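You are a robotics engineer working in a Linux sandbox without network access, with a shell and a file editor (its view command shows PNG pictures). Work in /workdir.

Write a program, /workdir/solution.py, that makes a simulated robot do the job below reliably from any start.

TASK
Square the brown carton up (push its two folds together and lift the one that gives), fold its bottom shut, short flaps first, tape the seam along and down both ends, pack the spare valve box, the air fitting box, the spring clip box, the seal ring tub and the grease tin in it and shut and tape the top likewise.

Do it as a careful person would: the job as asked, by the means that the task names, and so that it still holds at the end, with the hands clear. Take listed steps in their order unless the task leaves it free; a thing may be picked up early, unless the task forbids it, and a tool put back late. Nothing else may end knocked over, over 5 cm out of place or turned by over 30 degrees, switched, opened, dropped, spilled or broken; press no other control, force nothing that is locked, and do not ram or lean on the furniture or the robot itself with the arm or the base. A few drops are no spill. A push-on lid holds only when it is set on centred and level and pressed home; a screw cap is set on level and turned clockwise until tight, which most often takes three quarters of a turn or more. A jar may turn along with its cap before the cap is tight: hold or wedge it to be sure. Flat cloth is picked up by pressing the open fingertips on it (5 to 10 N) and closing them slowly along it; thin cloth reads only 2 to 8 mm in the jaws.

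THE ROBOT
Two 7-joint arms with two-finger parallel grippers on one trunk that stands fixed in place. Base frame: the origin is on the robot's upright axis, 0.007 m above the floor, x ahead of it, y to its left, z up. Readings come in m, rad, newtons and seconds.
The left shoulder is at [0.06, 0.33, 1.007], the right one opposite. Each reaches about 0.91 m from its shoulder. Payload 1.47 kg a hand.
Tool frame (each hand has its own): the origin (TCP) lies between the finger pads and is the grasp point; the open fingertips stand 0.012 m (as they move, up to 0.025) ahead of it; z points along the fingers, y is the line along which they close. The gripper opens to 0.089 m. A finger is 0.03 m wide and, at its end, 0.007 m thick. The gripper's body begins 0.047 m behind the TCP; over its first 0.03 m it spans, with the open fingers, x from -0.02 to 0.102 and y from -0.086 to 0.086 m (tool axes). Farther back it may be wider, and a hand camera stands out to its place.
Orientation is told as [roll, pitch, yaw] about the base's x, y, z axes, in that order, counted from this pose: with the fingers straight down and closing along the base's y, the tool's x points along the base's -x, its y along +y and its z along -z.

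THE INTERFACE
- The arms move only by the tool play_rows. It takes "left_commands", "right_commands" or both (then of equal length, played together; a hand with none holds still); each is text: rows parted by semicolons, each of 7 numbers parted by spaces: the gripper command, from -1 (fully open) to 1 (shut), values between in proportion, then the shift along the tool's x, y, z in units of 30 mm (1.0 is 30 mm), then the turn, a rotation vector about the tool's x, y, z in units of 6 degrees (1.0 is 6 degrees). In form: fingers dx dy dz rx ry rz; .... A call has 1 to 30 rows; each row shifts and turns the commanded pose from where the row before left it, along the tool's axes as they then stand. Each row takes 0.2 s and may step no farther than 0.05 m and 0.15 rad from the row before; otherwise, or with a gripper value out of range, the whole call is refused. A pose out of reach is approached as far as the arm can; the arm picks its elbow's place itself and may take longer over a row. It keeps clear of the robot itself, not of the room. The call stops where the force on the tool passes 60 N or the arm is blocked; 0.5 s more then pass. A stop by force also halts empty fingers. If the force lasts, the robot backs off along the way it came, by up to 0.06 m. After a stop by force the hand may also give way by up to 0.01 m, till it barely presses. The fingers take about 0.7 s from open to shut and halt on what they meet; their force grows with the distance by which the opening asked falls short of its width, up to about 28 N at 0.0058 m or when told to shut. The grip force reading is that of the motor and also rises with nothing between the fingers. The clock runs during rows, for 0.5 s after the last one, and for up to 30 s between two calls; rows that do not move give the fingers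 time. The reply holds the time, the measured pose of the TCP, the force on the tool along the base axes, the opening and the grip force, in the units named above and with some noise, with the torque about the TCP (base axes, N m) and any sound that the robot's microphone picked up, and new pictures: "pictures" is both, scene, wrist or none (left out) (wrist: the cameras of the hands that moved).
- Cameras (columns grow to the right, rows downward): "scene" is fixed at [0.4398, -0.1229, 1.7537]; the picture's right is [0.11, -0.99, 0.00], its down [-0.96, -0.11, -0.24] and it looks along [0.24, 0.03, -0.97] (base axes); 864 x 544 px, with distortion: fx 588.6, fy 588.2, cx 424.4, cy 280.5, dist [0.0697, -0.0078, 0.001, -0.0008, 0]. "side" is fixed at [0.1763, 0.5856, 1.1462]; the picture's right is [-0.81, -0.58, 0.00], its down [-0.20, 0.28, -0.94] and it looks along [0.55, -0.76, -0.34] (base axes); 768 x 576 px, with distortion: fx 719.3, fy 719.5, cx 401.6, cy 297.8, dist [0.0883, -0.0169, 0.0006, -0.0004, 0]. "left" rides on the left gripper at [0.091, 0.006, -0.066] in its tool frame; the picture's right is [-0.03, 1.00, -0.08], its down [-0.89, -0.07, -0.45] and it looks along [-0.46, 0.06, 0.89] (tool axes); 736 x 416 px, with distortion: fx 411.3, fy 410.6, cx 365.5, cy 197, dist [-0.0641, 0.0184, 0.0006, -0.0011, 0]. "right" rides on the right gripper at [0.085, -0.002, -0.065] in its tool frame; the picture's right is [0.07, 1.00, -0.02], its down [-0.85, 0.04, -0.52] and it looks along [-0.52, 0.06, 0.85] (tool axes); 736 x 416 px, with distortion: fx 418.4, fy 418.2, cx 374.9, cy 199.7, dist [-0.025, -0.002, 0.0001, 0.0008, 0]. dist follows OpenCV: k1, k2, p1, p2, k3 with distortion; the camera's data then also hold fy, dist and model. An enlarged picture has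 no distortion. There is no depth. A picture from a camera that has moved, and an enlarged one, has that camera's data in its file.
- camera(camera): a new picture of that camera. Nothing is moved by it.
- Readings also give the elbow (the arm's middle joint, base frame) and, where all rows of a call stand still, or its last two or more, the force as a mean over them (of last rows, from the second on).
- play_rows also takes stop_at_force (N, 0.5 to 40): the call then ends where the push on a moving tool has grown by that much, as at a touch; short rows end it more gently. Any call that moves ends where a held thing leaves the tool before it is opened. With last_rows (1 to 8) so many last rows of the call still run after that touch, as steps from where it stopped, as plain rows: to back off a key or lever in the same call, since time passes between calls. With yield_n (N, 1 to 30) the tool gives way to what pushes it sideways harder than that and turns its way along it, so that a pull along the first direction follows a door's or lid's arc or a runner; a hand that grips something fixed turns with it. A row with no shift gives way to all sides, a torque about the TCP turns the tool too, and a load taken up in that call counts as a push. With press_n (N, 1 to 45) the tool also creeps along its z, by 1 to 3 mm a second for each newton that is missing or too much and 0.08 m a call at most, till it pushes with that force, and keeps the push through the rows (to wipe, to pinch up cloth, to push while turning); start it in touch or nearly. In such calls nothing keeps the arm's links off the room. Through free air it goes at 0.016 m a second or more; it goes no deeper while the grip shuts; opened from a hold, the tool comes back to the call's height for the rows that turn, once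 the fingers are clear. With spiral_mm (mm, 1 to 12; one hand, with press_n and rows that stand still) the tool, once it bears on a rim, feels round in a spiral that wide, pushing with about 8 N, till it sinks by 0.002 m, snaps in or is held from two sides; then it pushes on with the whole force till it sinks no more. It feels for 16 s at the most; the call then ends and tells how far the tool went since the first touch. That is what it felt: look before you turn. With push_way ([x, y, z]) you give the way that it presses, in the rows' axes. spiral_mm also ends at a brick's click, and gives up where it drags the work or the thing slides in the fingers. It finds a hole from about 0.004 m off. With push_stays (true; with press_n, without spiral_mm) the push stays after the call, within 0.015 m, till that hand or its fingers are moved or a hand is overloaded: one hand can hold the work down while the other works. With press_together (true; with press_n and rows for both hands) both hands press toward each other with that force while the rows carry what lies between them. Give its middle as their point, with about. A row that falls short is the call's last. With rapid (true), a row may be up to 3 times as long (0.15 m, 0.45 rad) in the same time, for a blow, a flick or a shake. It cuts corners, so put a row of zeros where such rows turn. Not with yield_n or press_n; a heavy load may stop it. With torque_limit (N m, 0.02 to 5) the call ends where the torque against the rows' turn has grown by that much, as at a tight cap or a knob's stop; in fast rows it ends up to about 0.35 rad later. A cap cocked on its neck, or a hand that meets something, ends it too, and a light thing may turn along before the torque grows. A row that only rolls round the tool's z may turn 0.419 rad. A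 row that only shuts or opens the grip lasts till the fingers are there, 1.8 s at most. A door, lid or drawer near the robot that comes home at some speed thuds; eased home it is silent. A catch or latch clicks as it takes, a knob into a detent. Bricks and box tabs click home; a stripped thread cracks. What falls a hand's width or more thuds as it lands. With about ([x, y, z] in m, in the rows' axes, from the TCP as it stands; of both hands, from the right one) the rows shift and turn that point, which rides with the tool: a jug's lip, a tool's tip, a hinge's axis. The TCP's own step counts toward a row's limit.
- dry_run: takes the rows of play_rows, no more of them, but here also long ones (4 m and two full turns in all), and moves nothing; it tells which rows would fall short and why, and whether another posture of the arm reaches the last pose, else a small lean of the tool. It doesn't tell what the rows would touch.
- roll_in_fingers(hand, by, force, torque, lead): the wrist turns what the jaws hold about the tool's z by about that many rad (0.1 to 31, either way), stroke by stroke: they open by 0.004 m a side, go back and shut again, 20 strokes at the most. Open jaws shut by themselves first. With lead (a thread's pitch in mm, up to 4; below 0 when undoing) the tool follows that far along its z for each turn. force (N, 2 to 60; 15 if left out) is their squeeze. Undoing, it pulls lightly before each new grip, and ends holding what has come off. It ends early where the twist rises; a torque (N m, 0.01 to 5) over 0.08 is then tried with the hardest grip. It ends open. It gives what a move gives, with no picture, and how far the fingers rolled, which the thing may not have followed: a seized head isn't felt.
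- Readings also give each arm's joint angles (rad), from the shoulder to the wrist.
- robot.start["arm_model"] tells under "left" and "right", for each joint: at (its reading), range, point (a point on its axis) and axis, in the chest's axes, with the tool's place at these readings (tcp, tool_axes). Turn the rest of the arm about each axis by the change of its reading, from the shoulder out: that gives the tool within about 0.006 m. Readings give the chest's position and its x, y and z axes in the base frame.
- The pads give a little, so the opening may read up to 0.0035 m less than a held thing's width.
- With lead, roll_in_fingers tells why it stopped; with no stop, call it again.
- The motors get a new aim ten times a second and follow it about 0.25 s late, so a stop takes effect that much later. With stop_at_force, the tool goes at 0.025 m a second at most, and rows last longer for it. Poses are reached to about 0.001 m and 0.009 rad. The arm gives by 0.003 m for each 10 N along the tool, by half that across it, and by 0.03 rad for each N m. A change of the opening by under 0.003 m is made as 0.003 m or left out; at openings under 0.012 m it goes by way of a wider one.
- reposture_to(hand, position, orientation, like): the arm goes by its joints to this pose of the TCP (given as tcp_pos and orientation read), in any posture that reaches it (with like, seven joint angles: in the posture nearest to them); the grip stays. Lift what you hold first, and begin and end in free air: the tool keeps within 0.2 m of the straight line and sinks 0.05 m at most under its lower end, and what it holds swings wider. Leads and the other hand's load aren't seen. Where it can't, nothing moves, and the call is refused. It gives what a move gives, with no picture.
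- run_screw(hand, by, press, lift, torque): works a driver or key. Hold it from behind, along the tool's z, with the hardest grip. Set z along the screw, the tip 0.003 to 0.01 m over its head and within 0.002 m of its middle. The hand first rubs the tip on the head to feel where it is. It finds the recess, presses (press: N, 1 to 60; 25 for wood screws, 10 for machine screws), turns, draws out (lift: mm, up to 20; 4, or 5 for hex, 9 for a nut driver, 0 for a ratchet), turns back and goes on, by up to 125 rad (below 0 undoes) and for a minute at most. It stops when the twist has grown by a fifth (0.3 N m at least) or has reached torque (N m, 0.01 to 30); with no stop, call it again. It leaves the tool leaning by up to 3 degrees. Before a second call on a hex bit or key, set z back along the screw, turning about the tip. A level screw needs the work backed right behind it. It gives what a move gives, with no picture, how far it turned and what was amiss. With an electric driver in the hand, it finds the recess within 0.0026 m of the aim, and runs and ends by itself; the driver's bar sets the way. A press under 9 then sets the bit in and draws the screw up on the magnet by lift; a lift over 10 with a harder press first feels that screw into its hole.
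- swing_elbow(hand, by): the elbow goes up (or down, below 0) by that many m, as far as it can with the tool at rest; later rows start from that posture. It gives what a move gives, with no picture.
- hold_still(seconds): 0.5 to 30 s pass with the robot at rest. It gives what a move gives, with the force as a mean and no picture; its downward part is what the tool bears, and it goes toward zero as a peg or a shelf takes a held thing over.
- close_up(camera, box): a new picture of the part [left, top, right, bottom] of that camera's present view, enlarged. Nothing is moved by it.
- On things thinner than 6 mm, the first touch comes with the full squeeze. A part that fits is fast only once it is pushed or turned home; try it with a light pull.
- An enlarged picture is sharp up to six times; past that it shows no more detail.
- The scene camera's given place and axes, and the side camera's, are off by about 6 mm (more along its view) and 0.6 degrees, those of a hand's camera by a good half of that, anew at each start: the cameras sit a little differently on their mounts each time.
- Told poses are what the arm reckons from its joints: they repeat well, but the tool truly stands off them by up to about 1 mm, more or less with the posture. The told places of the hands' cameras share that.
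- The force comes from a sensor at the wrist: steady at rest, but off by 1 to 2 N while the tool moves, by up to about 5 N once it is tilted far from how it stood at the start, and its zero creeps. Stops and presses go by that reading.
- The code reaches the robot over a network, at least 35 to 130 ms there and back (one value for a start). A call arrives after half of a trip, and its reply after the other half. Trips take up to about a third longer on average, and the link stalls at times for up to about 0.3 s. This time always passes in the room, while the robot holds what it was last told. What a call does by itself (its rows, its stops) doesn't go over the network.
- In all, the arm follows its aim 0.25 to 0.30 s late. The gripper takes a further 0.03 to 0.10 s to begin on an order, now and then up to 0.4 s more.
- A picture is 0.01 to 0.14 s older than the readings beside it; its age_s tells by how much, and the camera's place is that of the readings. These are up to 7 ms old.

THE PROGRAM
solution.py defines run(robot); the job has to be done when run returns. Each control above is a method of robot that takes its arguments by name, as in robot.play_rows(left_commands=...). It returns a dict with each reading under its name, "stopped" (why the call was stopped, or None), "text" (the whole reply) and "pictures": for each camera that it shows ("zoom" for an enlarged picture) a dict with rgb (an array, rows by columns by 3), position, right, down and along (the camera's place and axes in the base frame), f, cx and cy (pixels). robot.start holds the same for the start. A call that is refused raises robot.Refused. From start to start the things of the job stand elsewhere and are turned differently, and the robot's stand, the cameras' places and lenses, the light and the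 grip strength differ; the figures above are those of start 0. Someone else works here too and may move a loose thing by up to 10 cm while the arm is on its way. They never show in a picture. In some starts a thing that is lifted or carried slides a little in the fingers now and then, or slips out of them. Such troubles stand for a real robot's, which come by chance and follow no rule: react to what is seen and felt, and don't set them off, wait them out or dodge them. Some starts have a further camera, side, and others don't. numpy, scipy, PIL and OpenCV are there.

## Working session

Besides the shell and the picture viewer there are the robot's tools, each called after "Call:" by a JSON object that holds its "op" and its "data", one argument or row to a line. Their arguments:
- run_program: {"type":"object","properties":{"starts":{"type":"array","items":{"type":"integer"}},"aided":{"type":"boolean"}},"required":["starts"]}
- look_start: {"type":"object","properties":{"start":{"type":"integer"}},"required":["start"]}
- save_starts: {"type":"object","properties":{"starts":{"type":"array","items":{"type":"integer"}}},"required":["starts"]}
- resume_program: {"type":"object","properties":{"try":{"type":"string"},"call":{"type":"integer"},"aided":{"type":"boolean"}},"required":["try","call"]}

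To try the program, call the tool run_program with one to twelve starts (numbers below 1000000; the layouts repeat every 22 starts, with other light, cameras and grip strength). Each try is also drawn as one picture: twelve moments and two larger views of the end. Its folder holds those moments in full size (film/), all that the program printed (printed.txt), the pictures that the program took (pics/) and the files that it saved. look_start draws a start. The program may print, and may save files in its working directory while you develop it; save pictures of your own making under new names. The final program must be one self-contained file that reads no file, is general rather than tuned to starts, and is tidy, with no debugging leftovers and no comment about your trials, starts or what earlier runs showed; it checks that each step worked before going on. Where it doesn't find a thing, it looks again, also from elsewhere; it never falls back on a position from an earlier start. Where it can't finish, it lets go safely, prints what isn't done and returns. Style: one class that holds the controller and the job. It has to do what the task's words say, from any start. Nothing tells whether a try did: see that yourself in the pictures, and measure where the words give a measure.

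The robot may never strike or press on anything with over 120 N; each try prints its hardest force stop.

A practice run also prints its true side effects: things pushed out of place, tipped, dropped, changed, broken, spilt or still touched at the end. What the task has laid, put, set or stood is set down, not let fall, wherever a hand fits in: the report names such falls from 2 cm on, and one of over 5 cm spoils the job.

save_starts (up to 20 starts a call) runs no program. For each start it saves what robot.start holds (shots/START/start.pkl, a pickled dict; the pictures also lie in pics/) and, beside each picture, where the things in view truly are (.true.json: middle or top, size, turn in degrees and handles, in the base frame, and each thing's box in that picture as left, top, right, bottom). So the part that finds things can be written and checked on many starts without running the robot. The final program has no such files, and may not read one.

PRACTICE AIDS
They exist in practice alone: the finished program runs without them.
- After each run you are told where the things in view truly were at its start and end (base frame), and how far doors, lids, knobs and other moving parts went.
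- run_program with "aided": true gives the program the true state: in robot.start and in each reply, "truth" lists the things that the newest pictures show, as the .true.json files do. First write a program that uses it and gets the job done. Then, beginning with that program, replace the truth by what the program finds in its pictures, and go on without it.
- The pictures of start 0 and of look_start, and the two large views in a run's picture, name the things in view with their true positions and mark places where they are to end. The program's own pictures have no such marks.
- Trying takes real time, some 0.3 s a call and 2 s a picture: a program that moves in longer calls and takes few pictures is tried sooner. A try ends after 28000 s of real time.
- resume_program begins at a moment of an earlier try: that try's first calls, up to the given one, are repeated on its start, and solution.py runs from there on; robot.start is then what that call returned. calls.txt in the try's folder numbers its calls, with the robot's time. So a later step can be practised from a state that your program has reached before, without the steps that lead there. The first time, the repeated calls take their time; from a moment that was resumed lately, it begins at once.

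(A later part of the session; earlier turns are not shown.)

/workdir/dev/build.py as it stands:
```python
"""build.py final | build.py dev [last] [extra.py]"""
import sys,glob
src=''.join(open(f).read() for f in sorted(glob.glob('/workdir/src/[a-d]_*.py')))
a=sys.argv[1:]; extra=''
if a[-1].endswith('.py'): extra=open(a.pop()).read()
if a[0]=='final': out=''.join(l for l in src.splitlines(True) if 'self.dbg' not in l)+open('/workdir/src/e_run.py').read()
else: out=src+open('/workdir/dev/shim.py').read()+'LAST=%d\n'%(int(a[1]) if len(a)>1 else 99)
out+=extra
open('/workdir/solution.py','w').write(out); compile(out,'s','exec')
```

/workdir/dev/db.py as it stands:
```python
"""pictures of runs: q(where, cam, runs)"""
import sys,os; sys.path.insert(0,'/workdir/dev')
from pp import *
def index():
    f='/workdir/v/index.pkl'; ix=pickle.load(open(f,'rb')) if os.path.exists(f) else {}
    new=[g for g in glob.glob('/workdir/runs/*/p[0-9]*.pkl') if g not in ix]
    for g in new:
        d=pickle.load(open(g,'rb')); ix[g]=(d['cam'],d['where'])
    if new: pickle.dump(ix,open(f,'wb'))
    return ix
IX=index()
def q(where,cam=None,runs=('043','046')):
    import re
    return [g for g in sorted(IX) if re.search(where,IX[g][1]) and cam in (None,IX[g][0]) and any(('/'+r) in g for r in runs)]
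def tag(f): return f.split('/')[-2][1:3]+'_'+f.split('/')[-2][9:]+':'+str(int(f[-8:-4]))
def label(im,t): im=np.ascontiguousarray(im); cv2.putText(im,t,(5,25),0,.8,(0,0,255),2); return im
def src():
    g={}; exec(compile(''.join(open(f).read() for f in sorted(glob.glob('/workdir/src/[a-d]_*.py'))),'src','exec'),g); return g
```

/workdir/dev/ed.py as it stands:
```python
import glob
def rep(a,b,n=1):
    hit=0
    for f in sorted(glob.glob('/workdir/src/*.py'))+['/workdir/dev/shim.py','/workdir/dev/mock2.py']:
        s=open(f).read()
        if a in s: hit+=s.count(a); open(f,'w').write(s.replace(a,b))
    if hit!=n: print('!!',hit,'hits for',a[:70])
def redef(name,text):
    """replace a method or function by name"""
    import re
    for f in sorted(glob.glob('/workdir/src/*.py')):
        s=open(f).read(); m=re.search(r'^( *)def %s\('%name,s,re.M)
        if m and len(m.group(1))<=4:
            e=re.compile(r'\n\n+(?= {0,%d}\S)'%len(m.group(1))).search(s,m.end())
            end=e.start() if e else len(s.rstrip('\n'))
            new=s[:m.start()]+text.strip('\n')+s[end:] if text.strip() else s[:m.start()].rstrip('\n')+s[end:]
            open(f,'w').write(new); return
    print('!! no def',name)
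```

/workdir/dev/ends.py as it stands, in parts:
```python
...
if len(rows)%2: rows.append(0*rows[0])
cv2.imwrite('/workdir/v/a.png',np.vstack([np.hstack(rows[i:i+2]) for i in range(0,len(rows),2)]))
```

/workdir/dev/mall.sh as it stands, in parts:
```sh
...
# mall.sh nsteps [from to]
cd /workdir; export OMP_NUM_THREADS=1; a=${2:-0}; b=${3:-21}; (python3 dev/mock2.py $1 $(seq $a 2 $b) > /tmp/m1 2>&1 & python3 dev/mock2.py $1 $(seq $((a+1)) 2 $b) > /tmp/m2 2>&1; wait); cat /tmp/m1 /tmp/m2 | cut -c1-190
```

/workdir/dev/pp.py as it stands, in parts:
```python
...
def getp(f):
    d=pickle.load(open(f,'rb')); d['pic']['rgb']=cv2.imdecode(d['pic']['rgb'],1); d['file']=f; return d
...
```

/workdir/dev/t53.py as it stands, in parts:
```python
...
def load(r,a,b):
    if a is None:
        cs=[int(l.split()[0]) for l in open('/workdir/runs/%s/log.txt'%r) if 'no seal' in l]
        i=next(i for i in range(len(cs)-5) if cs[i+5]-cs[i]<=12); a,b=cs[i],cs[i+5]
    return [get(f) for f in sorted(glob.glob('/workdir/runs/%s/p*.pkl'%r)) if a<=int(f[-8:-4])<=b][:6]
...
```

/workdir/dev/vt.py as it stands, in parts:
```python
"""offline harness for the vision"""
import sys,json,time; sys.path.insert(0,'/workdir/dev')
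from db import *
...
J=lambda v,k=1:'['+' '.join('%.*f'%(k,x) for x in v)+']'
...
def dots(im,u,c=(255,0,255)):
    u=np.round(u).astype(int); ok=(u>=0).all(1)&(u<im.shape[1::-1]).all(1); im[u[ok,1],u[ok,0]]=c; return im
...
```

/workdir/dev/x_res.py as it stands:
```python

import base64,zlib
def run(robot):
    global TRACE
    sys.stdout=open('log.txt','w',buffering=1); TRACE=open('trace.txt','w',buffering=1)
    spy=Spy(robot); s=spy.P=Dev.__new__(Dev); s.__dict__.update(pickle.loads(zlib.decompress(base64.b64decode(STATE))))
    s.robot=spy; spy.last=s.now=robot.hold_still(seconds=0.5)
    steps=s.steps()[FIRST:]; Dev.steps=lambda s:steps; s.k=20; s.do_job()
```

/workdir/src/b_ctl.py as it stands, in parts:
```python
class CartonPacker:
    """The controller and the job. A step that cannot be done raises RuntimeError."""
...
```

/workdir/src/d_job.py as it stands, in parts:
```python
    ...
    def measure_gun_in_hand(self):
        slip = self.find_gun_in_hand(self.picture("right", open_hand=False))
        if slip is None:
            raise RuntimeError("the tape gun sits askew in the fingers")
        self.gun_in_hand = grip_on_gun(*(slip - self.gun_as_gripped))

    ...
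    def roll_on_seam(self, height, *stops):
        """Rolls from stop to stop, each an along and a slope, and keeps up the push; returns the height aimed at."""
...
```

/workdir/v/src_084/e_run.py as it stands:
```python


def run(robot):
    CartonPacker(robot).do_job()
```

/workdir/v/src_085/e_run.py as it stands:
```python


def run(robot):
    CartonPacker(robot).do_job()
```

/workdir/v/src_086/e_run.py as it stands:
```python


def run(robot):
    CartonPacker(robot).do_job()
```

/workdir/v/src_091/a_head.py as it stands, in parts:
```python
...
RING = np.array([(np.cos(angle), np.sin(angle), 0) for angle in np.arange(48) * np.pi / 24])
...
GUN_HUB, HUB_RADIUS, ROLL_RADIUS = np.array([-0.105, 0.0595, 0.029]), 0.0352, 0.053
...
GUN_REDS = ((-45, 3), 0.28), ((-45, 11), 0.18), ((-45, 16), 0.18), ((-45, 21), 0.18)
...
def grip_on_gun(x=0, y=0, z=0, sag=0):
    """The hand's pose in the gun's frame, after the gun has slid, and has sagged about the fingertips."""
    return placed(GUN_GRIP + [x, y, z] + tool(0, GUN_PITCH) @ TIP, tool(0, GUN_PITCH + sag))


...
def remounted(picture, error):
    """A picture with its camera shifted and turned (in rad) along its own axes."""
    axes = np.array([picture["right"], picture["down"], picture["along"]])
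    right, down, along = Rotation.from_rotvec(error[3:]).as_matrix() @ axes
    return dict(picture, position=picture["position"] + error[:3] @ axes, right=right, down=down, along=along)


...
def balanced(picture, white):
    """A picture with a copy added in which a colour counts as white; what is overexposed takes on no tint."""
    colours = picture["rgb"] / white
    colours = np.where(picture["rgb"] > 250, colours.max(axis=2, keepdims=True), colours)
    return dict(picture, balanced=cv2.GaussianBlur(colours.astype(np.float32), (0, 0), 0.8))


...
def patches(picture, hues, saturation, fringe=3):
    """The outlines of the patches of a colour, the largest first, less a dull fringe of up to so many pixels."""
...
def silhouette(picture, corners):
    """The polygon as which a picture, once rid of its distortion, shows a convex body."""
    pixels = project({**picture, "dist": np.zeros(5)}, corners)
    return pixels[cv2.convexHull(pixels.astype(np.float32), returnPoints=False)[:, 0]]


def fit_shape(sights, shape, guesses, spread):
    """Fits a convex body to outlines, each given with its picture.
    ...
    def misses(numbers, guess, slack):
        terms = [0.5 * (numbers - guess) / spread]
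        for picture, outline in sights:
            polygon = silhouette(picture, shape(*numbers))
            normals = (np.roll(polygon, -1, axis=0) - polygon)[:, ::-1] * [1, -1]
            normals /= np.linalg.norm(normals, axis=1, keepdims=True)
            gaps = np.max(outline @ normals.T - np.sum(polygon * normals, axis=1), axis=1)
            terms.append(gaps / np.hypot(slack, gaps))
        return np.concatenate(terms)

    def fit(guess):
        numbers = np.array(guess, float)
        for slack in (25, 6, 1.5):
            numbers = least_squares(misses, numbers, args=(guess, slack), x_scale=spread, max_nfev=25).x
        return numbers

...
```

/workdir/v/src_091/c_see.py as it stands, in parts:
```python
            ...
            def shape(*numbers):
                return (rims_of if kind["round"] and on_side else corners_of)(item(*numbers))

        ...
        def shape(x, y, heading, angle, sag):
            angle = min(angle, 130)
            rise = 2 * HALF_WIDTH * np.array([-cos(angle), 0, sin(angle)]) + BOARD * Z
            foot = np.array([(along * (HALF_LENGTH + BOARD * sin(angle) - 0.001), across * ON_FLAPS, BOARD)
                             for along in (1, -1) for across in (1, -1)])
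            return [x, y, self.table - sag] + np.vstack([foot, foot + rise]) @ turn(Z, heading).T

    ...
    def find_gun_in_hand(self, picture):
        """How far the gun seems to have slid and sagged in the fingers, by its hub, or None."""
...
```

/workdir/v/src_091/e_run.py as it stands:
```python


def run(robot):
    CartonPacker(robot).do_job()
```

View /workdir/runs/094_start353/film.png

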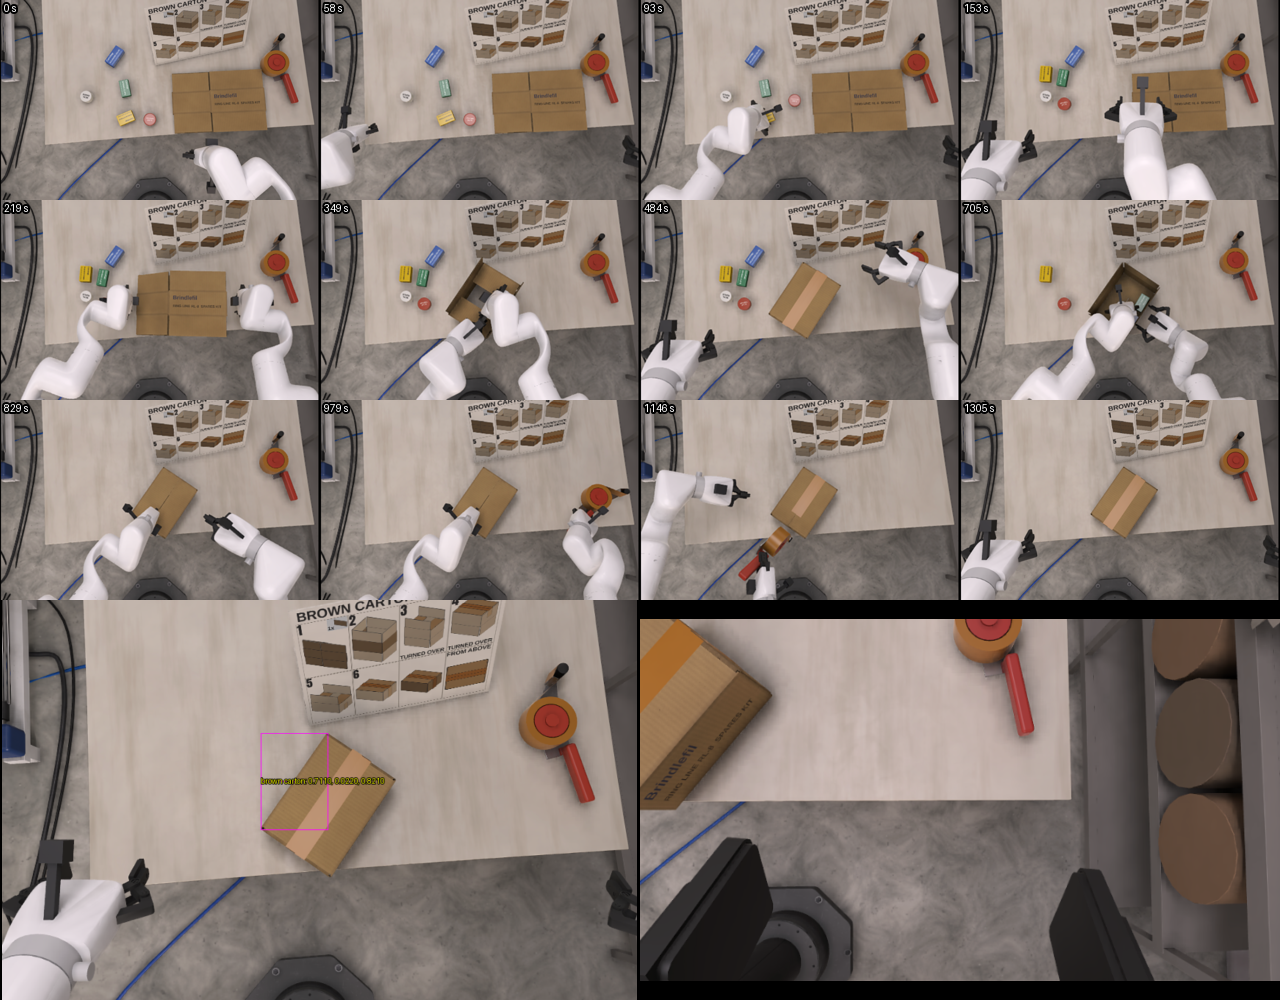

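```bash
cd /workdir; sed -n 220,233p src/c_see.py; sed -n '/def roll_on_wall/,/def tape_seam/p' src/d_job.py; sed -n '/def holding_gun/,/def take_gun/p' src/d_job.py; for r in "73 86" "206 219"; do set -- $r; awk -v a=$1 -v b=$2 '$1>=a && $1<=b' runs/094_start353/trace.txt | sed -E 's/ q\[[^]]*\]//g; s/<tape_seam:[0-9]+//' | cut -c1-140; echo; done
```

```text
    def find_gun_in_hand(self, picture):
        """How far the gun seems to have slid and sagged in the fingers, by its hub, or None."""
        position, rotation = self.pose("right")

        def hub(*slip):
            place, axes = grip_on_gun(*slip)
            return position + (GUN_HUB + HUB_RADIUS * RING - place) @ axes @ rotation.T

        fits = [fit_shape([(picture, outline)], hub, [(0, 0, 0, 4)], (0.005, 0.002, 0.0003, 5))
                for red in GUN_REDS for outline in patches(picture, *red, fringe=14)[:2]]  # its side is dull red
        fits = [fit for fit in fits if np.all(np.abs(fit[0]) < (0.014, 0.005, 0.008, 16))]
        slip, share = max(fits, key=lambda fit: fit[1], default=(None, 0))
        return slip if share > 0.2 else None

    def roll_on_wall(self, end, slope, *heights):
        """Presses the roller on the near (1) or far (-1) wall at height after height; returns the along aimed at."""
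        along = end * (HALF_LENGTH + BOARD + ROLLER + 0.012)
        self.move(right=self.roller_at(along, heights[0], slope), speed=0.1)
        self.gun_weight, opening, push = self.force("right"), self.now["right_opening"], 0
        for height in heights:
            for _ in range(8):
                along -= end * np.clip((6.5 - push) * (1 / STIFFNESS + GUN_GIVE * sin(slope) ** 2), -0.004, 0.012)
                self.roll((along, height, slope))
                push = end * (self.force("right") - self.gun_weight) @ level(self.heading)
                pried = self.now["right_opening"] > opening + 0.0009  # a weak grip passes on no more
                if push > (4.3 if pried else 5.7):
                    break
            else:
                raise RuntimeError("the roller did not bear on the carton's end")
        return along

    def roll_on_seam(self, height, *stops):
        """Rolls from stop to stop, each an along and a slope, and keeps up the push; returns the height aimed at."""
        for along, slope in stops:
            for _ in range(3):
                self.roll((along, height, slope))
                push = np.linalg.norm(self.force("right") - self.gun_weight)
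                height += np.clip((push - 8) * (1 / STIFFNESS + GUN_GIVE * cos(slope) ** 2), -0.005, 0.004)
                if push > 5.5:
                    break
            else:
                raise RuntimeError("the roller did not bear on the seam")
        return height

    def roll(self, *way):
        self.move(right=[self.roller_at(*point) for point in way], speed=0.04, spin=20)

    def raise_gun(self):
        """Turns the held gun upright, with its roller low over the free table, and takes it beside the carton."""
        tipped = np.array([self.spot[0] + 0.1, -0.52, self.table + 0.085]), turn(Z, -10) @ turn(Y, 30)
        upright = self.roller_at(-0.19, 0.07 - self.middle - HALF_HEIGHT, 81, -0.26)
        self.move(right=[self.holding_gun(tipped), upright])
        self.travel("right", self.roller_at(-0.17, -0.02, 81, -0.18), POSTURE_TAPE)
        self.measure_gun_in_hand()

    def lay_strip(self):
        """Lays one strip up the far end, along the seam and down the near end, and cuts it."""
        end = HALF_LENGTH + BOARD
        way_in = [self.roller_at(-0.165, -0.052, 81, across) for across in (-0.1, 0)]
        if self.overreach("right", way_in[-1]) > STRETCH / 2:
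            self.askew, self.seam_held = self.heading - 10, False
            raise RuntimeError("the carton has to be turned to bring its far end within reach")
        self.hold_seam()
        self.move(right=way_in, speed=0.15)
        if self.now["right_opening"] < self.handle_width - 0.0002:
            raise RuntimeError("the tape gun's handle has slid to the fingertips")
        self.sounds = []
        far = self.roll_on_wall(-1, 81, -0.052)
        self.roll((far, -0.008, 76), (-end - 0.008, 0.003, 74), (-end - 0.004, ROLLER, 73), (-end + 0.006, ROLLER, 73))
        height = self.roll_on_seam(0.007, (-end + 0.014, 73), (-0.075, 73), (-0.025, 73))
        if "rip" not in self.sounds:
            raise RuntimeError("the tape was not heard to unroll")

        # Tape and roller hold the flaps now; the left hand makes way, and then steadies the carton from the side.
        # It leans far out, which keeps its forearm clear of the gun's handle.
        pin = placed(self.at(0.02, 0.048, self.middle + HALF_HEIGHT), tool(86, -54))
        lifted = shifted(self.aim["left"], 0.06 * Z + 0.01 * level(self.heading))
        self.seam_held = False
        self.move(left=[lifted, shifted(lifted, 0.12 * level(self.heading - 90)), shifted(pin, 0.05 * Z + 0.16 * Y)])
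        self.roll_on_seam(height, (0.02, 66), (0.07, 58), (end - 0.008, 42))
        self.move(left=shifted(pin, 0.025 * Z))
        self.move(left=shifted(pin, -0.012 * Z), speed=0.04)
        self.roll((end, ROLLER, 40), (end + 0.02, ROLLER, 40))
        near = self.roll_on_wall(1, 39, -0.012, -0.033, -0.053)

        # Raising the handle brings the blade to the wall.
        self.sounds = []
        for slope in (44, 48, 51, 54):
            self.roll((near + 0.003, -0.053, slope))
            if "snap" in self.sounds:
                break
        self.move(right=self.roller_at(0.165, -0.05, 45), speed=0.13)
        self.move(left=[shifted(pin, 0.025 * Z), shifted(pin, 0.09 * Z + 0.16 * Y)])
        self.move(right=[self.roller_at(0.165, 0.04, 50), self.roller_at(0.12, 0.1, 50, -0.03)], speed=0.13)

    def tape_seam(self):
    def holding_gun(self, gun):
        """The pose of the right hand that gives the gun a pose."""
        position, rotation = self.gun_in_hand
        return gun[0] + gun[1] @ position, gun[1] @ rotation

    def roller_at(self, along, height, slope, across=0):
        """The pose that puts the roller at a point by the seam, with the handle rising at a slope along it."""
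        back = cos(slope) * level(self.heading) + sin(slope) * Z
        side = level(self.heading + 90)
        point = self.at(along, across, self.middle + HALF_HEIGHT + BOARD / 2 + height)
        return self.holding_gun((point, np.column_stack([-back, np.cross(back, side), side])))

    def take_gun(self):
73 987 hold_seam:1554<lay_strip:1773 l p[602 -8 896] F[-6.5 3.0 19.9] o0.0/23 
74 989 lay_strip:1774 l p[602 -8 896] F[-6.3 2.7 19.7] o0.0/23 r p[802 -139 1014] F[-0.1 -0.4 -4.4] o21.9/28 
75 990 roll_on_wall:1728<lay_strip:1778 l p[602 -8 896] F[-6.8 3.2 20.1] o0.0/23 r p[787 -131 1015] F[0.6 -1.2 -3.6] o21.9/28 
76 992 roll:1756<roll_on_wall:1733<lay_strip:1778 l p[602 -8 896] F[-6.6 3.1 19.9] o0.0/23 r p[777 -123 1014] F[1.9 -1.9 -4.3] o21.9/28 
77 993 roll:1756<roll_on_wall:1733<lay_strip:1778 l p[602 -8 896] F[-7.1 3.2 20.1] o0.0/22 r p[769 -120 1014] F[5.5 -3.5 -4.8] o21.9/28 
78 994 roll:1756<roll_on_wall:1733<lay_strip:1778 l p[602 -8 896] F[-6.6 3.2 20.1] o0.0/22 r p[768 -118 1014] F[6.4 -4.2 -4.6] o22.4/28 
79 997 roll:1756<lay_strip:1779 l p[602 -8 896] F[-6.3 3.1 20.0] o0.0/22 r p[740 -100 1078] F[2.9 -3.7 -1.5] o21.9/28 
80 998 roll:1756<roll_on_seam:1746<lay_strip:1780 l p[602 -8 896] F[-6.2 2.9 19.7] o0.0/22 r p[734 -98 1078] F[4.7 -4.7 2.3] o22.4/28 
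81 999 roll:1756<roll_on_seam:1746<lay_strip:1780 l p[602 -8 896] F[-5.7 2.6 19.2] o0.0/22 r p[703 -74 1083] F[1.5 -1.5 8.6] o21.9/27 heard:
82 1002 roll:1756<roll_on_seam:1746<lay_strip:1780 l p[602 -8 896] F[-5.9 2.7 19.3] o0.0/23 r p[661 -47 1083] F[1.1 -1.5 4.9] o21.9/28 heard
83 1005 lay_strip:1789 l p[673 182 933] F[0.1 -0.7 0.4] o0.0/23 
84 1007 roll:1756<roll_on_seam:1746<lay_strip:1790 r p[603 -10 1078] F[1.1 -1.5 4.4] o21.9/28 heard: rip
85 1010 roll:1756<roll_on_seam:1746<lay_strip:1790 r p[540 31 1067] F[1.2 -0.8 5.8] o21.9/28 heard: rip
86 1013 roll:1756<roll_on_seam:1746<lay_strip:1790 r p[464 79 1036] F[0.8 -0.9 3.6] o22.4/28 

206 1225 hold_seam:1554<lay_strip:1773 l p[600 -6 896] F[-7.7 4.5 20.7] o0.0/23 
207 1227 lay_strip:1774 l p[600 -6 896] F[-6.6 3.7 19.0] o0.0/23 r p[805 -139 1014] F[0.8 -1.0 -4.0] o21.9/28 
208 1229 roll_on_wall:1728<lay_strip:1778 l p[600 -6 896] F[-6.8 4.0 19.3] o0.0/23 r p[791 -130 1016] F[0.8 -0.3 -4.4] o21.9/28 
209 1230 roll:1756<roll_on_wall:1733<lay_strip:1778 l p[600 -6 896] F[-6.9 3.8 19.3] o0.0/23 r p[780 -124 1015] F[1.3 -1.2 -4.1] o21.9/28 
210 1231 roll:1756<roll_on_wall:1733<lay_strip:1778 l p[600 -6 896] F[-6.8 4.1 19.2] o0.0/23 r p[772 -119 1016] F[4.3 -3.0 -4.1] o21.9/28 he
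211 1232 roll:1756<roll_on_wall:1733<lay_strip:1778 l p[600 -6 896] F[-6.9 3.8 19.1] o0.0/23 r p[769 -118 1017] F[6.0 -3.7 -4.5] o22.4/28 
212 1234 roll:1756<lay_strip:1779 l p[600 -6 896] F[-6.8 4.2 19.2] o0.0/23 r p[743 -99 1079] F[1.8 -1.1 -1.5] o21.9/28 heard: snap, rip
213 1236 roll:1756<roll_on_seam:1746<lay_strip:1780 l p[600 -6 896] F[-6.4 3.8 18.9] o0.0/22 r p[738 -98 1078] F[4.6 -2.9 1.7] o21.9/28 hear
214 1237 roll:1756<roll_on_seam:1746<lay_strip:1780 l p[600 -6 896] F[-5.9 3.7 18.7] o0.0/23 r p[708 -76 1080] F[1.3 -1.1 6.4] o21.9/28 hear
215 1239 roll:1756<roll_on_seam:1746<lay_strip:1780 l p[600 -6 896] F[-6.2 4.0 19.1] o0.0/23 r p[666 -49 1081] F[1.4 -1.1 3.5] o21.9/28 hear
216 1243 lay_strip:1789 l p[674 182 936] F[0.1 -0.4 -0.1] o0.0/22 
217 1246 roll:1756<roll_on_seam:1746<lay_strip:1790 r p[609 -12 1076] F[1.2 -1.3 3.9] o21.9/28 heard: rip
218 1248 roll:1756<roll_on_seam:1746<lay_strip:1790 r p[544 29 1066] F[1.3 -0.5 3.6] o21.9/28 heard: rip, rip
219 1251 roll:1756<roll_on_seam:1746<lay_strip:1790 r p[468 78 1036] F[1.2 -1.1 2.3] o21.9/28 heard: rip, rip
```

```bash
cd /workdir && cat > /tmp/h1.py <<'EOF'
import sys; sys.path.insert(0,'/workdir/dev')
from vt import *
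ims=[]
for c in (68,72,131,135,201,205):
    d=getp('/workdir/runs/094_start353/p%04d.pkl'%c); s=CartonPacker.__new__(CartonPacker); s.__dict__.update(d['state'])
    p=remounted(balanced(d['pic'],s.whites['right']),s.mounts['right'])
    r=s.find_gun_in_hand(p); print(c,J(r*[1e3,1e3,1e3,1]))
    im=p['rgb'].copy()
    for red,col in zip(GUN_REDS,((0,255,0),(0,255,255),(255,255,0),(255,0,255))):
        for o in patches(p,*red,fringe=14)[:2]: dots(im,o,col)
    ims.append(im[:,130:630])
cv2.imwrite('/workdir/v/a.png',np.vstack([np.hstack(ims[0::2]),np.hstack(ims[1::2])])[...,::-1])
EOF
python3 /tmp/h1.py
```

```text
Traceback (most recent call last):
  File "/tmp/h1.py", line 7, in <module>
    r=s.find_gun_in_hand(p); print(c,J(r*[1e3,1e3,1e3,1]))
  File "src", line 822, in find_gun_in_hand
  File "src", line 479, in pose
AttributeError: 'CartonPacker' object has no attribute 'now'. Did you mean: 'row'?
```

View /workdir/v/a.png

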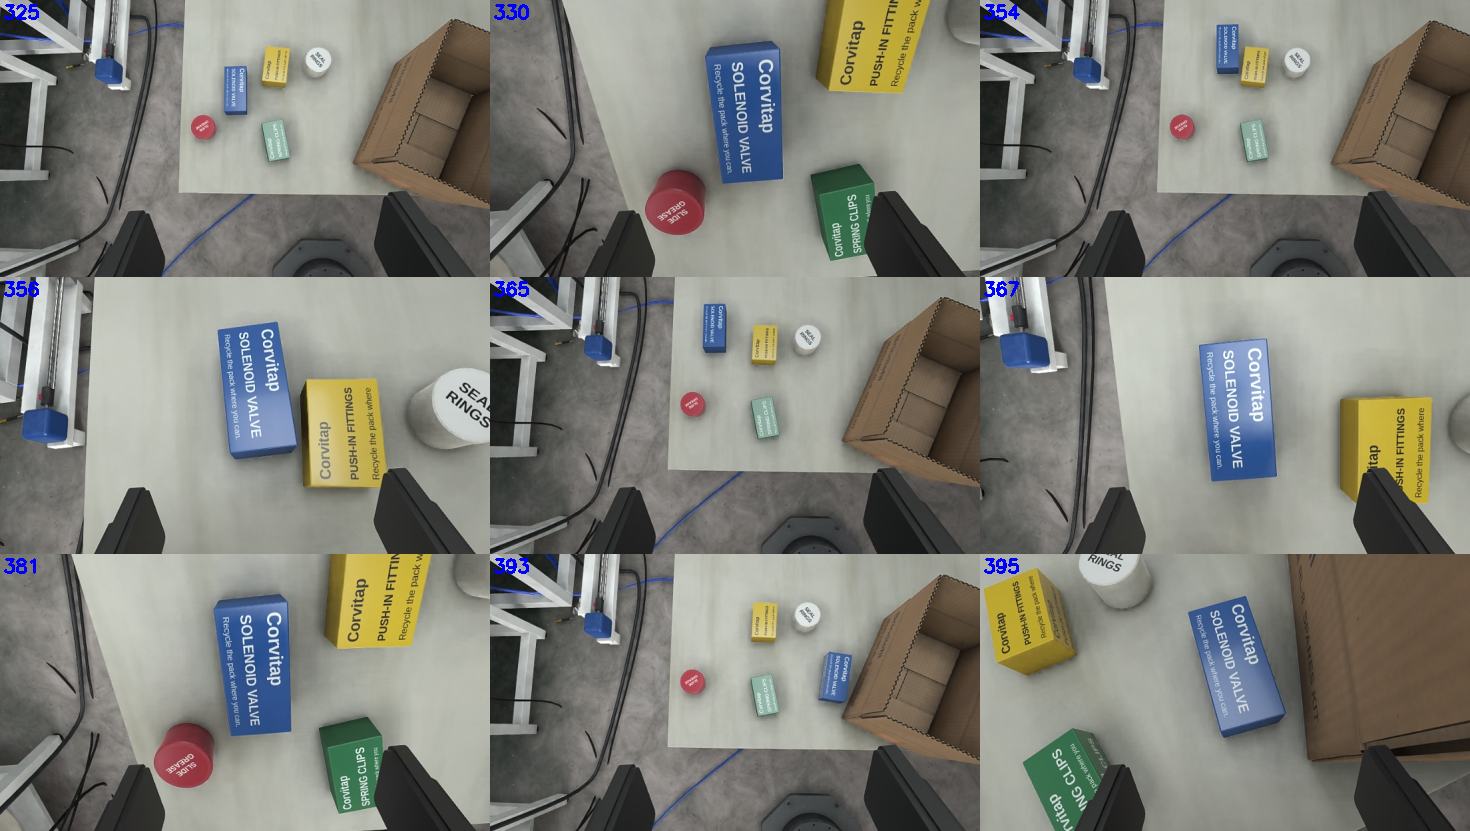

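```bash
cd /workdir && sed -i "s/    r=s.find_gun_in_hand(p)/    s.pose=lambda h:d['pose'][h]; r=s.find_gun_in_hand(p)/" /tmp/h1.py && python3 /tmp/h1.py; awk '$1>=136 && $1<=147' runs/094_start353/trace.txt | sed -E 's/ q\[[^]]*\]//g; s/<tape_seam:[0-9]+//; s/ l p.* r p/ r p/' | cut -c1-140; awk '$1>=76 && $1<=82 || $1>=209 && $1<=215' runs/094_start353/trace.txt | grep -o '^[0-9]* \|heard.*' | tr '\n' ' '
```

```text
68 [-0.6 0.1 -0.8 -1.1]
72 [2.6 -0.2 2.6 14.9]
131 [-0.6 -0.6 -0.5 -1.2]
135 [5.2 0.4 4.3 13.8]
201 [-1.1 -0.5 -0.2 -1.1]
205 [0.9 -0.1 -0.2 8.3]
136 1105 hold_seam:1554<lay_strip:1773 l p[598 -6 896] F[-8.6 4.6 20.2] o0.0/22 
137 1107 lay_strip:1774 r p[804 -142 1012] F[0.3 -0.8 -4.6] o21.9/28 
138 1108 roll_on_wall:1728<lay_strip:1778 r p[789 -132 1012] F[0.2 -1.1 -4.2] o21.9/28 
139 1109 roll:1756<roll_on_wall:1733<lay_strip:1778 r p[779 -126 1013] F[0.6 -1.2 -4.1] o21.9/28 
140 1110 roll:1756<roll_on_wall:1733<lay_strip:1778 r p[771 -122 1014] F[3.8 -3.1 -3.7] o21.9/28 
141 1111 roll:1756<roll_on_wall:1733<lay_strip:1778 r p[768 -121 1015] F[5.7 -4.1 -3.9] o21.9/28 
142 1114 roll:1756<lay_strip:1779 r p[742 -104 1077] F[1.9 -2.9 -2.1] o21.9/28 
143 1115 roll:1756<roll_on_seam:1746<lay_strip:1780 r p[737 -101 1076] F[3.6 -4.4 0.5] o21.9/28 
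144 1116 roll:1756<roll_on_seam:1746<lay_strip:1780 r p[706 -77 1081] F[1.6 -1.6 7.2] o21.9/28 heard: rip
145 1118 roll:1756<roll_on_seam:1746<lay_strip:1780 r p[664 -50 1081] F[0.8 -1.8 4.8] o21.9/28 heard: rip, rip
146 1122 lay_strip:1789 l p[673 182 936] F[0.3 -0.3 -0.4] o0.0/24 
147 1124 roll:1756<roll_on_seam:1746<lay_strip:1790 r p[608 -14 1076] F[0.4 -1.6 3.8] o21.9/28 heard: rip
76  77  78  79  80  81  heard: rip 82  heard: rip, rip 209  210  heard: rip 211  212  heard: snap, rip 213  heard: rip 214  heard: rip 215  heard: rip, rip 
```

View /workdir/v/a.png

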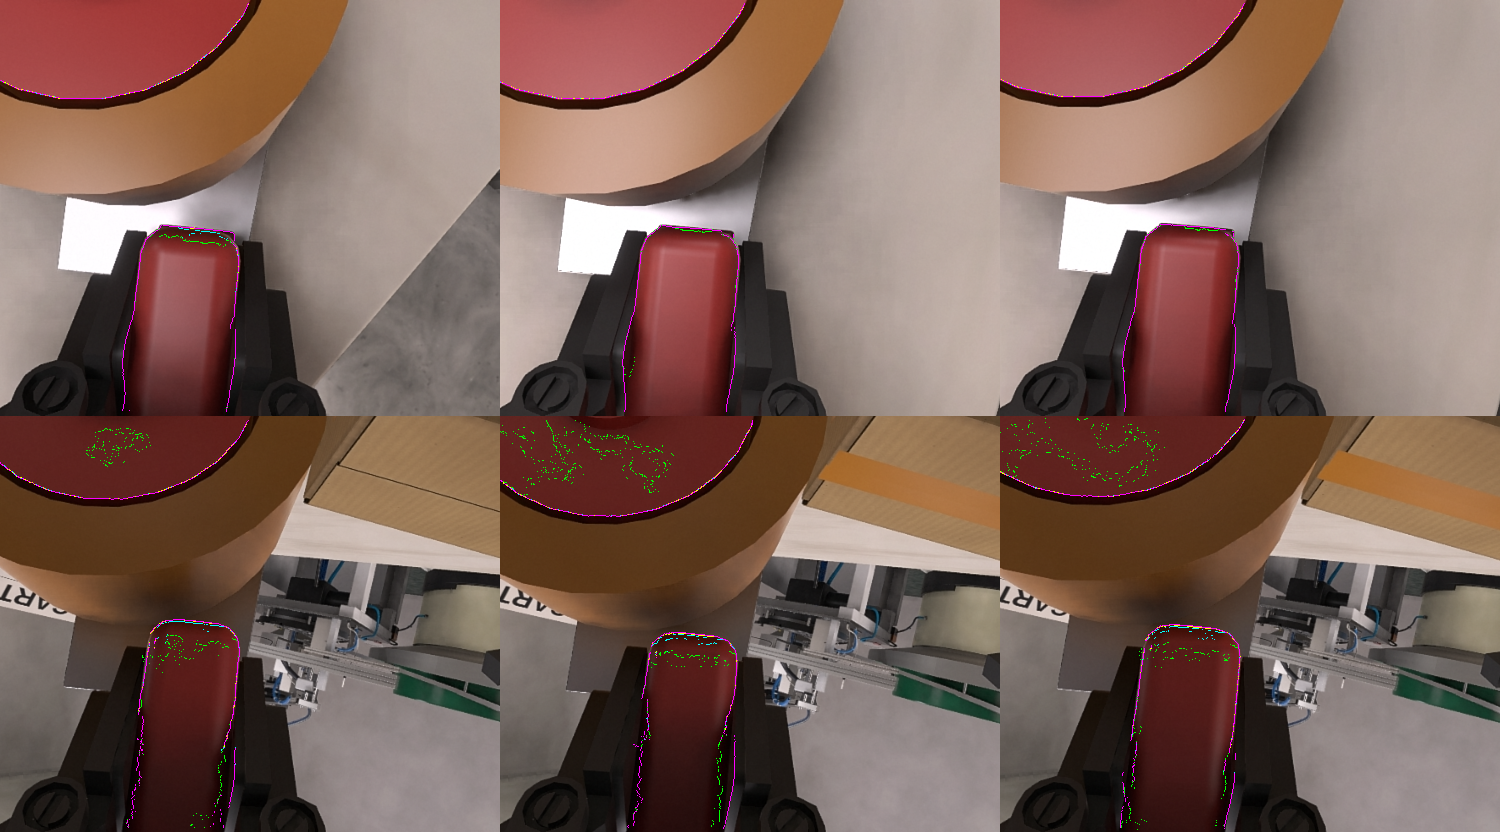

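```bash
cd /workdir && cat > /tmp/r1.py <<'EOF'
import glob,re,collections
C=collections.Counter(); ex=collections.defaultdict(list)
for d in sorted(glob.glob('/workdir/runs/0[6-9]*')):
    try: T=open(d+'/trace.txt').read().splitlines(); L=open(d+'/log.txt').read().splitlines()
    except OSError: continue
    tapes=[(int(l.split()[0]),l.split()[2]) for l in L if ' tape True' in l or ' tape False' in l]
    i=0
    while i<len(T):
        w=T[i].split()
        if len(w)>2 and w[2].startswith('roll_on_wall') and any('hold_seam' in t for t in T[i-4:i]):
            j=i
            while j<len(T) and 'roll_on_wall' in T[j]: j+=1
            if j+3<len(T) and 'roll_on_seam' in T[j+1]:
                first=next((k-j for k in range(i,j+5) if 'rip' in T[k].split('heard')[-1] and 'heard' in T[k]),None)
                n=int(w[0]); res=[r for c,r in tapes if n<c<n+52]
                key=(None if first is None else max(first,0),'ok' if res.count('True')>=3 else 'bad' if 'False' in res else '?')
                C[key]+=1; ex[key].append(d.split('/')[-1][:3]+'_'+d.split('start')[1]+':%d'%n)
            i=j
        i+=1
for k in sorted(C,key=str): print(k,C[k],ex[k][-8:])
EOF
python3 /tmp/r1.py
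cat > /tmp/h2.py <<'EOF'
import sys; sys.path.insert(0,'/workdir/dev')
from vt import *
def go(f):
    d=getp(f); s=CartonPacker.__new__(CartonPacker); s.__dict__.update(d['state'])
    p=remounted(balanced(d['pic'],s.whites['right']),s.mounts['right']); position,rotation=d['pose']['right']
    def hub(*slip):
        place, axes = grip_on_gun(*slip)
        return position + (GUN_HUB + HUB_RADIUS * RING - place) @ axes @ rotation.T
    out=[]
    for sz in (0.0003,0.001,0.005):
        fits = [fit_shape([(p, o)], hub, [(0, 0, 0, 4)], (0.005, 0.002, sz, 5)) for red in GUN_REDS[1:3] for o in patches(p, *red, fringe=14)[:2]]
        r,sh=max(fits,key=lambda f:f[1]); out.append(J(r*[1e3,1e3,1e3,1])+' %.3f'%sh)
    print(f[14:],*out)
for c in (68,72,131,135,201,205): go('/workdir/runs/094_start353/p%04d.pkl'%c)
for r in ('093_start376','093_start375','093_start357'):
    for l in open('/workdir/runs/%s/log.txt'%r):
        if 'inhand' in l and int(l.split()[0])<300: go('/workdir/runs/%s/p%04d.pkl'%(r,int(l.split()[0])))
EOF
python3 /tmp/h2.py
```

```text
(0, '?') 22 ['082_310:485', '083_312:432', '084_330:425', '085_205:445', '085_237:455', '085_314:526', '085_321:458', '086_189:461']
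(0, 'bad') 1 ['060_160:207']
(0, 'ok') 245 ['090_353:224', '093_357:192', '093_357:550', '093_375:266', '093_375:659', '093_376:237', '093_376:618', '094_353:208']
(2, 'bad') 3 ['089_353:343', '094_353:75', '094_353:138']
(None, '?') 3 ['089_353:212', '089_353:246', '089_353:307']
094_start353/p0068.pkl [-0.7 0.1 -0.8 -1.1] 0.351 [0.5 0.0 -1.6 0.3] 0.359 [0.7 0.0 -1.8 0.5] 0.360Traceback (most recent call last):
  File "/tmp/h2.py", line 14, in <module>
    for c in (68,72,131,135,201,205): go('/workdir/runs/094_start353/p%04d.pkl'%c)
                                      ~~^^^^^^^^^^^^^^^^^^^^^^^^^^^^^^^^^^^^^^^^^^
  File "/tmp/h2.py", line 11, in go
    fits = [fit_shape([(p, o)], hub, [(0, 0, 0, 4)], (0.005, 0.002, sz, 5)) for red in GUN_REDS[1:3] for o in patches(p, *red, fringe=14)[:2]]
            ~~~~~~~~~^^^^^^^^^^^^^^^^^^^^^^^^^^^^^^^^^^^^^^^^^^^^^^^^^^^^^^
  File "src", line 365, in fit_shape
  File "src", line 365, in <lambda>
  File "src", line 365, in <genexpr>
  File "src", line 358, in share
    y = _nx.arange(
        ~~~~~~~~~~^
        0, num, dtype=dt, device=device
        ^^^^^^^^^^^^^^^^^^^^^^^^^^^^^^^
    ).reshape((-1,) + (1,) * ndim(delta))
    ^
numpy._core._exceptions._ArrayMemoryError: Unable to allocate 33.3 GiB for an array with shape (4463971276,) and data type float64
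```

```bash
cd /workdir && python3 - <<'EOF'
import sys; sys.path.insert(0,'/workdir/dev')
from ed import *
rep('''        polygon = silhouette(picture, shape(*numbers))
        rim = ''','''        polygon = np.clip(silhouette(picture, shape(*numbers)), -5000, 5000)
        rim = ''')
rep('''        height = self.roll_on_seam(0.007, (-end + 0.014, 73), (-0.075, 73), (-0.025, 73))
        if "rip" not in self.sounds:
            raise RuntimeError("the tape was not heard to unroll")
''','''        if "rip" not in self.sounds:
            raise RuntimeError("the tape was not heard to unroll")
        height = self.roll_on_seam(0.007, (-end + 0.014, 73), (-0.075, 73), (-0.025, 73))
''')
EOF
python3 /tmp/h2.py; grep -h "inhand\|^!\| tape " runs/089_start353/log.txt | cut -c1-100 | head -30
```

```text
094_start353/p0068.pkl [-0.7 0.1 -0.8 -1.1] 0.351 [0.5 0.0 -1.6 0.3] 0.359 [0.7 0.0 -1.8 0.5] 0.360
094_start353/p0072.pkl [2.6 -0.2 2.6 14.8] 0.421 [0.7 0.1 4.1 12.0] 0.407 [0.3 0.2 4.3 11.5] 0.404
094_start353/p0131.pkl [-0.9 -0.6 -0.4 -1.6] 0.350 [-0.1 -0.6 -1.0 -0.6] 0.355 [0.1 -0.7 -1.1 -0.4] 0.357
094_start353/p0135.pkl [5.2 0.4 4.3 13.8] 0.448 [2.0 0.7 7.0 9.4] 0.432 [1.5 0.7 7.5 8.5] 0.430
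094_start353/p0201.pkl [-1.1 -0.5 -0.2 -1.1] 0.350 [-0.8 -0.5 -0.4 -0.7] 0.353 [-0.7 -0.6 -0.5 -0.7] 0.353
094_start353/p0205.pkl [1.0 -0.2 -0.3 8.4] 0.372 [1.4 -0.2 -0.5 8.9] 0.373 [1.4 -0.2 -0.6 9.0] 0.373
093_start376/p0230.pkl [-0.2 0.4 3.4 1.3] 0.497 [-1.0 0.3 4.5 0.4] 0.498 [-1.0 0.3 4.7 0.3] 0.496
093_start376/p0234.pkl [-0.7 0.3 3.7 1.1] 0.497 [-1.5 0.2 5.0 0.0] 0.499 [-1.6 0.2 5.1 -0.1] 0.499
093_start375/p0203.pkl [0.1 0.2 2.1 0.5] 0.618 [-0.3 0.1 2.6 0.1] 0.618 [-0.3 0.1 2.7 0.0] 0.618
093_start375/p0207.pkl [0.8 0.5 2.4 8.9] 0.662 [0.3 0.4 3.1 8.5] 0.665 [0.2 0.4 3.2 8.4] 0.665
093_start375/p0259.pkl [-0.8 -0.2 1.3 0.3] 0.608 [-1.0 -0.2 1.7 0.0] 0.607 [-1.0 -0.2 1.7 -0.0] 0.607
093_start375/p0263.pkl [0.3 0.5 1.8 8.5] 0.648 [-0.0 0.4 2.3 8.2] 0.647 [-0.1 0.4 2.4 8.1] 0.647
093_start357/p0185.pkl [-0.7 0.5 3.2 0.4] 0.629 [-1.1 0.5 4.0 -0.1] 0.630 [-1.2 0.5 4.1 -0.2] 0.629
093_start357/p0189.pkl [-0.9 0.8 3.5 0.6] 0.630 [-1.4 0.7 4.3 -0.0] 0.630 [-1.5 0.7 4.4 -0.1] 0.630
  205 inhand [0.1 -0.3 0.3 -0.5]
  209 inhand [4.9 -0.9 0.8 13.3]
! 219 the tape was not heard to unroll lay_strip:1779<tape_seam:1815
  239 inhand [0.1 -0.0 -0.2 0.0]
  243 inhand [4.2 -0.7 0.6 11.8]
! 253 the tape was not heard to unroll lay_strip:1779<tape_seam:1815
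  273 inhand [1.9 -0.3 1.0 1.7]
  277 inhand False
! 277 the tape gun sits askew in the fingers measure_gun_in_hand:1625<raise_gun:1761<tape_seam:1814
  299 inhand [0.2 0.3 -0.1 -0.3]
  303 inhand [5.6 -0.9 0.4 13.0]
! 314 the tape was not heard to unroll lay_strip:1779<tape_seam:1815
  336 inhand [1.3 0.2 0.4 0.6]
  340 inhand [5.9 -1.2 0.9 13.7]
  379 tape False [0.03 0.49 0.46 0.03 0.04 0.02 0.05 0.01 0.03 0.04 0.06 0.05]
  401 inhand [1.1 -0.3 0.6 1.8]
  405 inhand [4.7 0.2 0.6 12.3]
  442 tape True [0.33 0.41 0.51 0.52 0.54 0.56 0.53 0.52 0.43 0.35 0.28 0.16]
  446 tape True [1.00 0.95 0.94]
  449 tape True [0.44 0.32 0.21]
```

```bash
cd /workdir && nproc && cat > /tmp/h3.py <<'EOF'
import os; os.environ['OMP_NUM_THREADS']='1'; os.environ['OPENBLAS_NUM_THREADS']='1'
import sys; sys.path.insert(0,'/workdir/dev')
from vt import *
from multiprocessing import Pool
SZ=(0.0003,0.001,0.003)
def go(f):
    d=getp(f); s=CartonPacker.__new__(CartonPacker); s.__dict__.update(d['state'])
    p=remounted(balanced(d['pic'],s.whites['right']),s.mounts['right']); position,rotation=d['pose']['right']
    def hub(*slip):
        place, axes = grip_on_gun(*slip)
        return position + (GUN_HUB + HUB_RADIUS * RING - place) @ axes @ rotation.T
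    out=[]; O=[o for red in GUN_REDS for o in patches(p, *red, fringe=14)[:2]]
    for sz in SZ:
        fits = [fit_shape([(p, o)], hub, [(0, 0, 0, 4)], (0.005, 0.002, sz, 5)) for o in O]
        fits = [fit for fit in fits if np.all(np.abs(fit[0]) < (0.014, 0.005, 0.014, 16))]
        r,sh=max(fits,key=lambda f:f[1],default=(np.full(4,np.nan),0)); out.append(np.append(r*[1e3,1e3,1e3,1],sh))
    return np.array(out)
def pair(a): return a,go(a[0]),go(a[1])
P=[]
for d in sorted(glob.glob('/workdir/runs/0[7-9]*')):
    if not os.path.exists(d+'/log.txt'): continue
    c=[int(l.split()[0]) for l in open(d+'/log.txt') if 'inhand' in l]
    P+=[(d+'/p%04d.pkl'%a,d+'/p%04d.pkl'%b) for a,b in zip(c,c[1:]) if b-a<7 and os.path.exists(d+'/p%04d.pkl'%a)]
print(len(P))
with Pool(os.cpu_count()) as pool: R=pool.map(pair,P[-150:])
pickle.dump(R,open('/tmp/R.pkl','wb'))
EOF
timeout 570 python3 /tmp/h3.py; cat > /tmp/h4.py <<'EOF'
import pickle,numpy as np
np.set_printoptions(precision=1,suppress=True,linewidth=200)
R=pickle.load(open('/tmp/R.pkl','rb'))
D=np.array([b-a for _,a,b in R]); A=np.array([a for _,a,b in R]); B=np.array([b for _,a,b in R])
for k in range(3): print('dz pct',np.nanpercentile(D[:,k,2],[0,3,10,50,90,97,100]),'z abs',np.nanpercentile(A[:,k,2],[0,50,100]),'nan',np.isnan(D[:,k,2]).sum(),'min share',np.sort(B[:,k,4])[:3]*100)
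print('sag change',np.nanpercentile(D[:,2,3]-D[:,0,3],[0,3,10,50,90,97,100]))
for (f,a,b),d in zip(R,D):
    if not abs(d[2,2])<1.6 or abs(d[2,3]-d[0,3])>1.5: print(f[1][14:],d[0,:4],d[2,:4])
EOF
python3 /tmp/h4.py
```

```text
2
171
dz pct [-0.6 -0.3 -0.1  0.3  0.8  1.2  4.8] z abs [-2.3  1.5  5.8] nan 5 min share [0. 0. 0.]
dz pct [-1.  -0.5 -0.2  0.4  1.2  4.4 12.5] z abs [-2.8  2.2  8.3] nan 3 min share [0. 0. 0.]
dz pct [-1.1 -0.5 -0.2  0.4  1.2  4.5 12.9] z abs [-2.9  2.3  8.6] nan 3 min share [0. 0. 0.]
sag change [-6.5 -1.4 -0.4 -0.1  0.1  0.4  1. ]
078_start210/p0198.pkl [nan nan nan nan] [nan nan nan nan]
082_start309/p0209.pkl [nan nan nan nan] [ 0.4  1.2 10.8 13.8]
083_start315/p0441.pkl [ 2.5  0.2  2.7 13.1] [ 0.6  0.2  5.  11. ]
084_start324/p0237.pkl [nan nan nan nan] [-0.3 -0.  12.9 14.5]
084_start324/p0261.pkl [1.2 1.  1.  8. ] [0.7 1.  1.6 7.5]
085_start314/p0498.pkl [nan nan nan nan] [nan nan nan nan]
085_start324/p0455.pkl [-1.4  0.5  2.  10.2] [-2.7  0.4  3.7  8.9]
089_start353/p0277.pkl [nan nan nan nan] [nan nan nan nan]
089_start353/p0405.pkl [1.6 0.3 1.1 9.7] [0.7 0.4 1.7 8.2]
090_start353/p0221.pkl [-1.2 -0.   1.3 13.1] [-3.3  0.3  2.8 10.1]
094_start353/p0072.pkl [ 3.2 -0.3  3.4 16. ] [-0.6  0.2  6.4 10.7]
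094_start353/p0135.pkl [ 5.9  1.1  4.8 15.1] [1.2 1.4 8.7 8.6]
```

```bash
cd /workdir && python3 - <<'EOF'
import sys; sys.path.insert(0,'/workdir/dev')
from ed import *
rep('(0.005, 0.002, 0.0003, 5))','(0.005, 0.002, 0.002, 5))')
rep('< (0.014, 0.005, 0.008, 16))]','< (0.014, 0.005, 0.015, 16))]')
rep('''        if slip is None:
            raise RuntimeError("the tape gun sits askew in the fingers")''','''        if slip is None or slip[2] - self.gun_as_gripped[2] > 0.005:
            raise RuntimeError("the tape gun has slid too far in the fingers")''')
EOF
awk 'length>120' src/*.py; python3 dev/build.py dev
```

```text
(no output)
```

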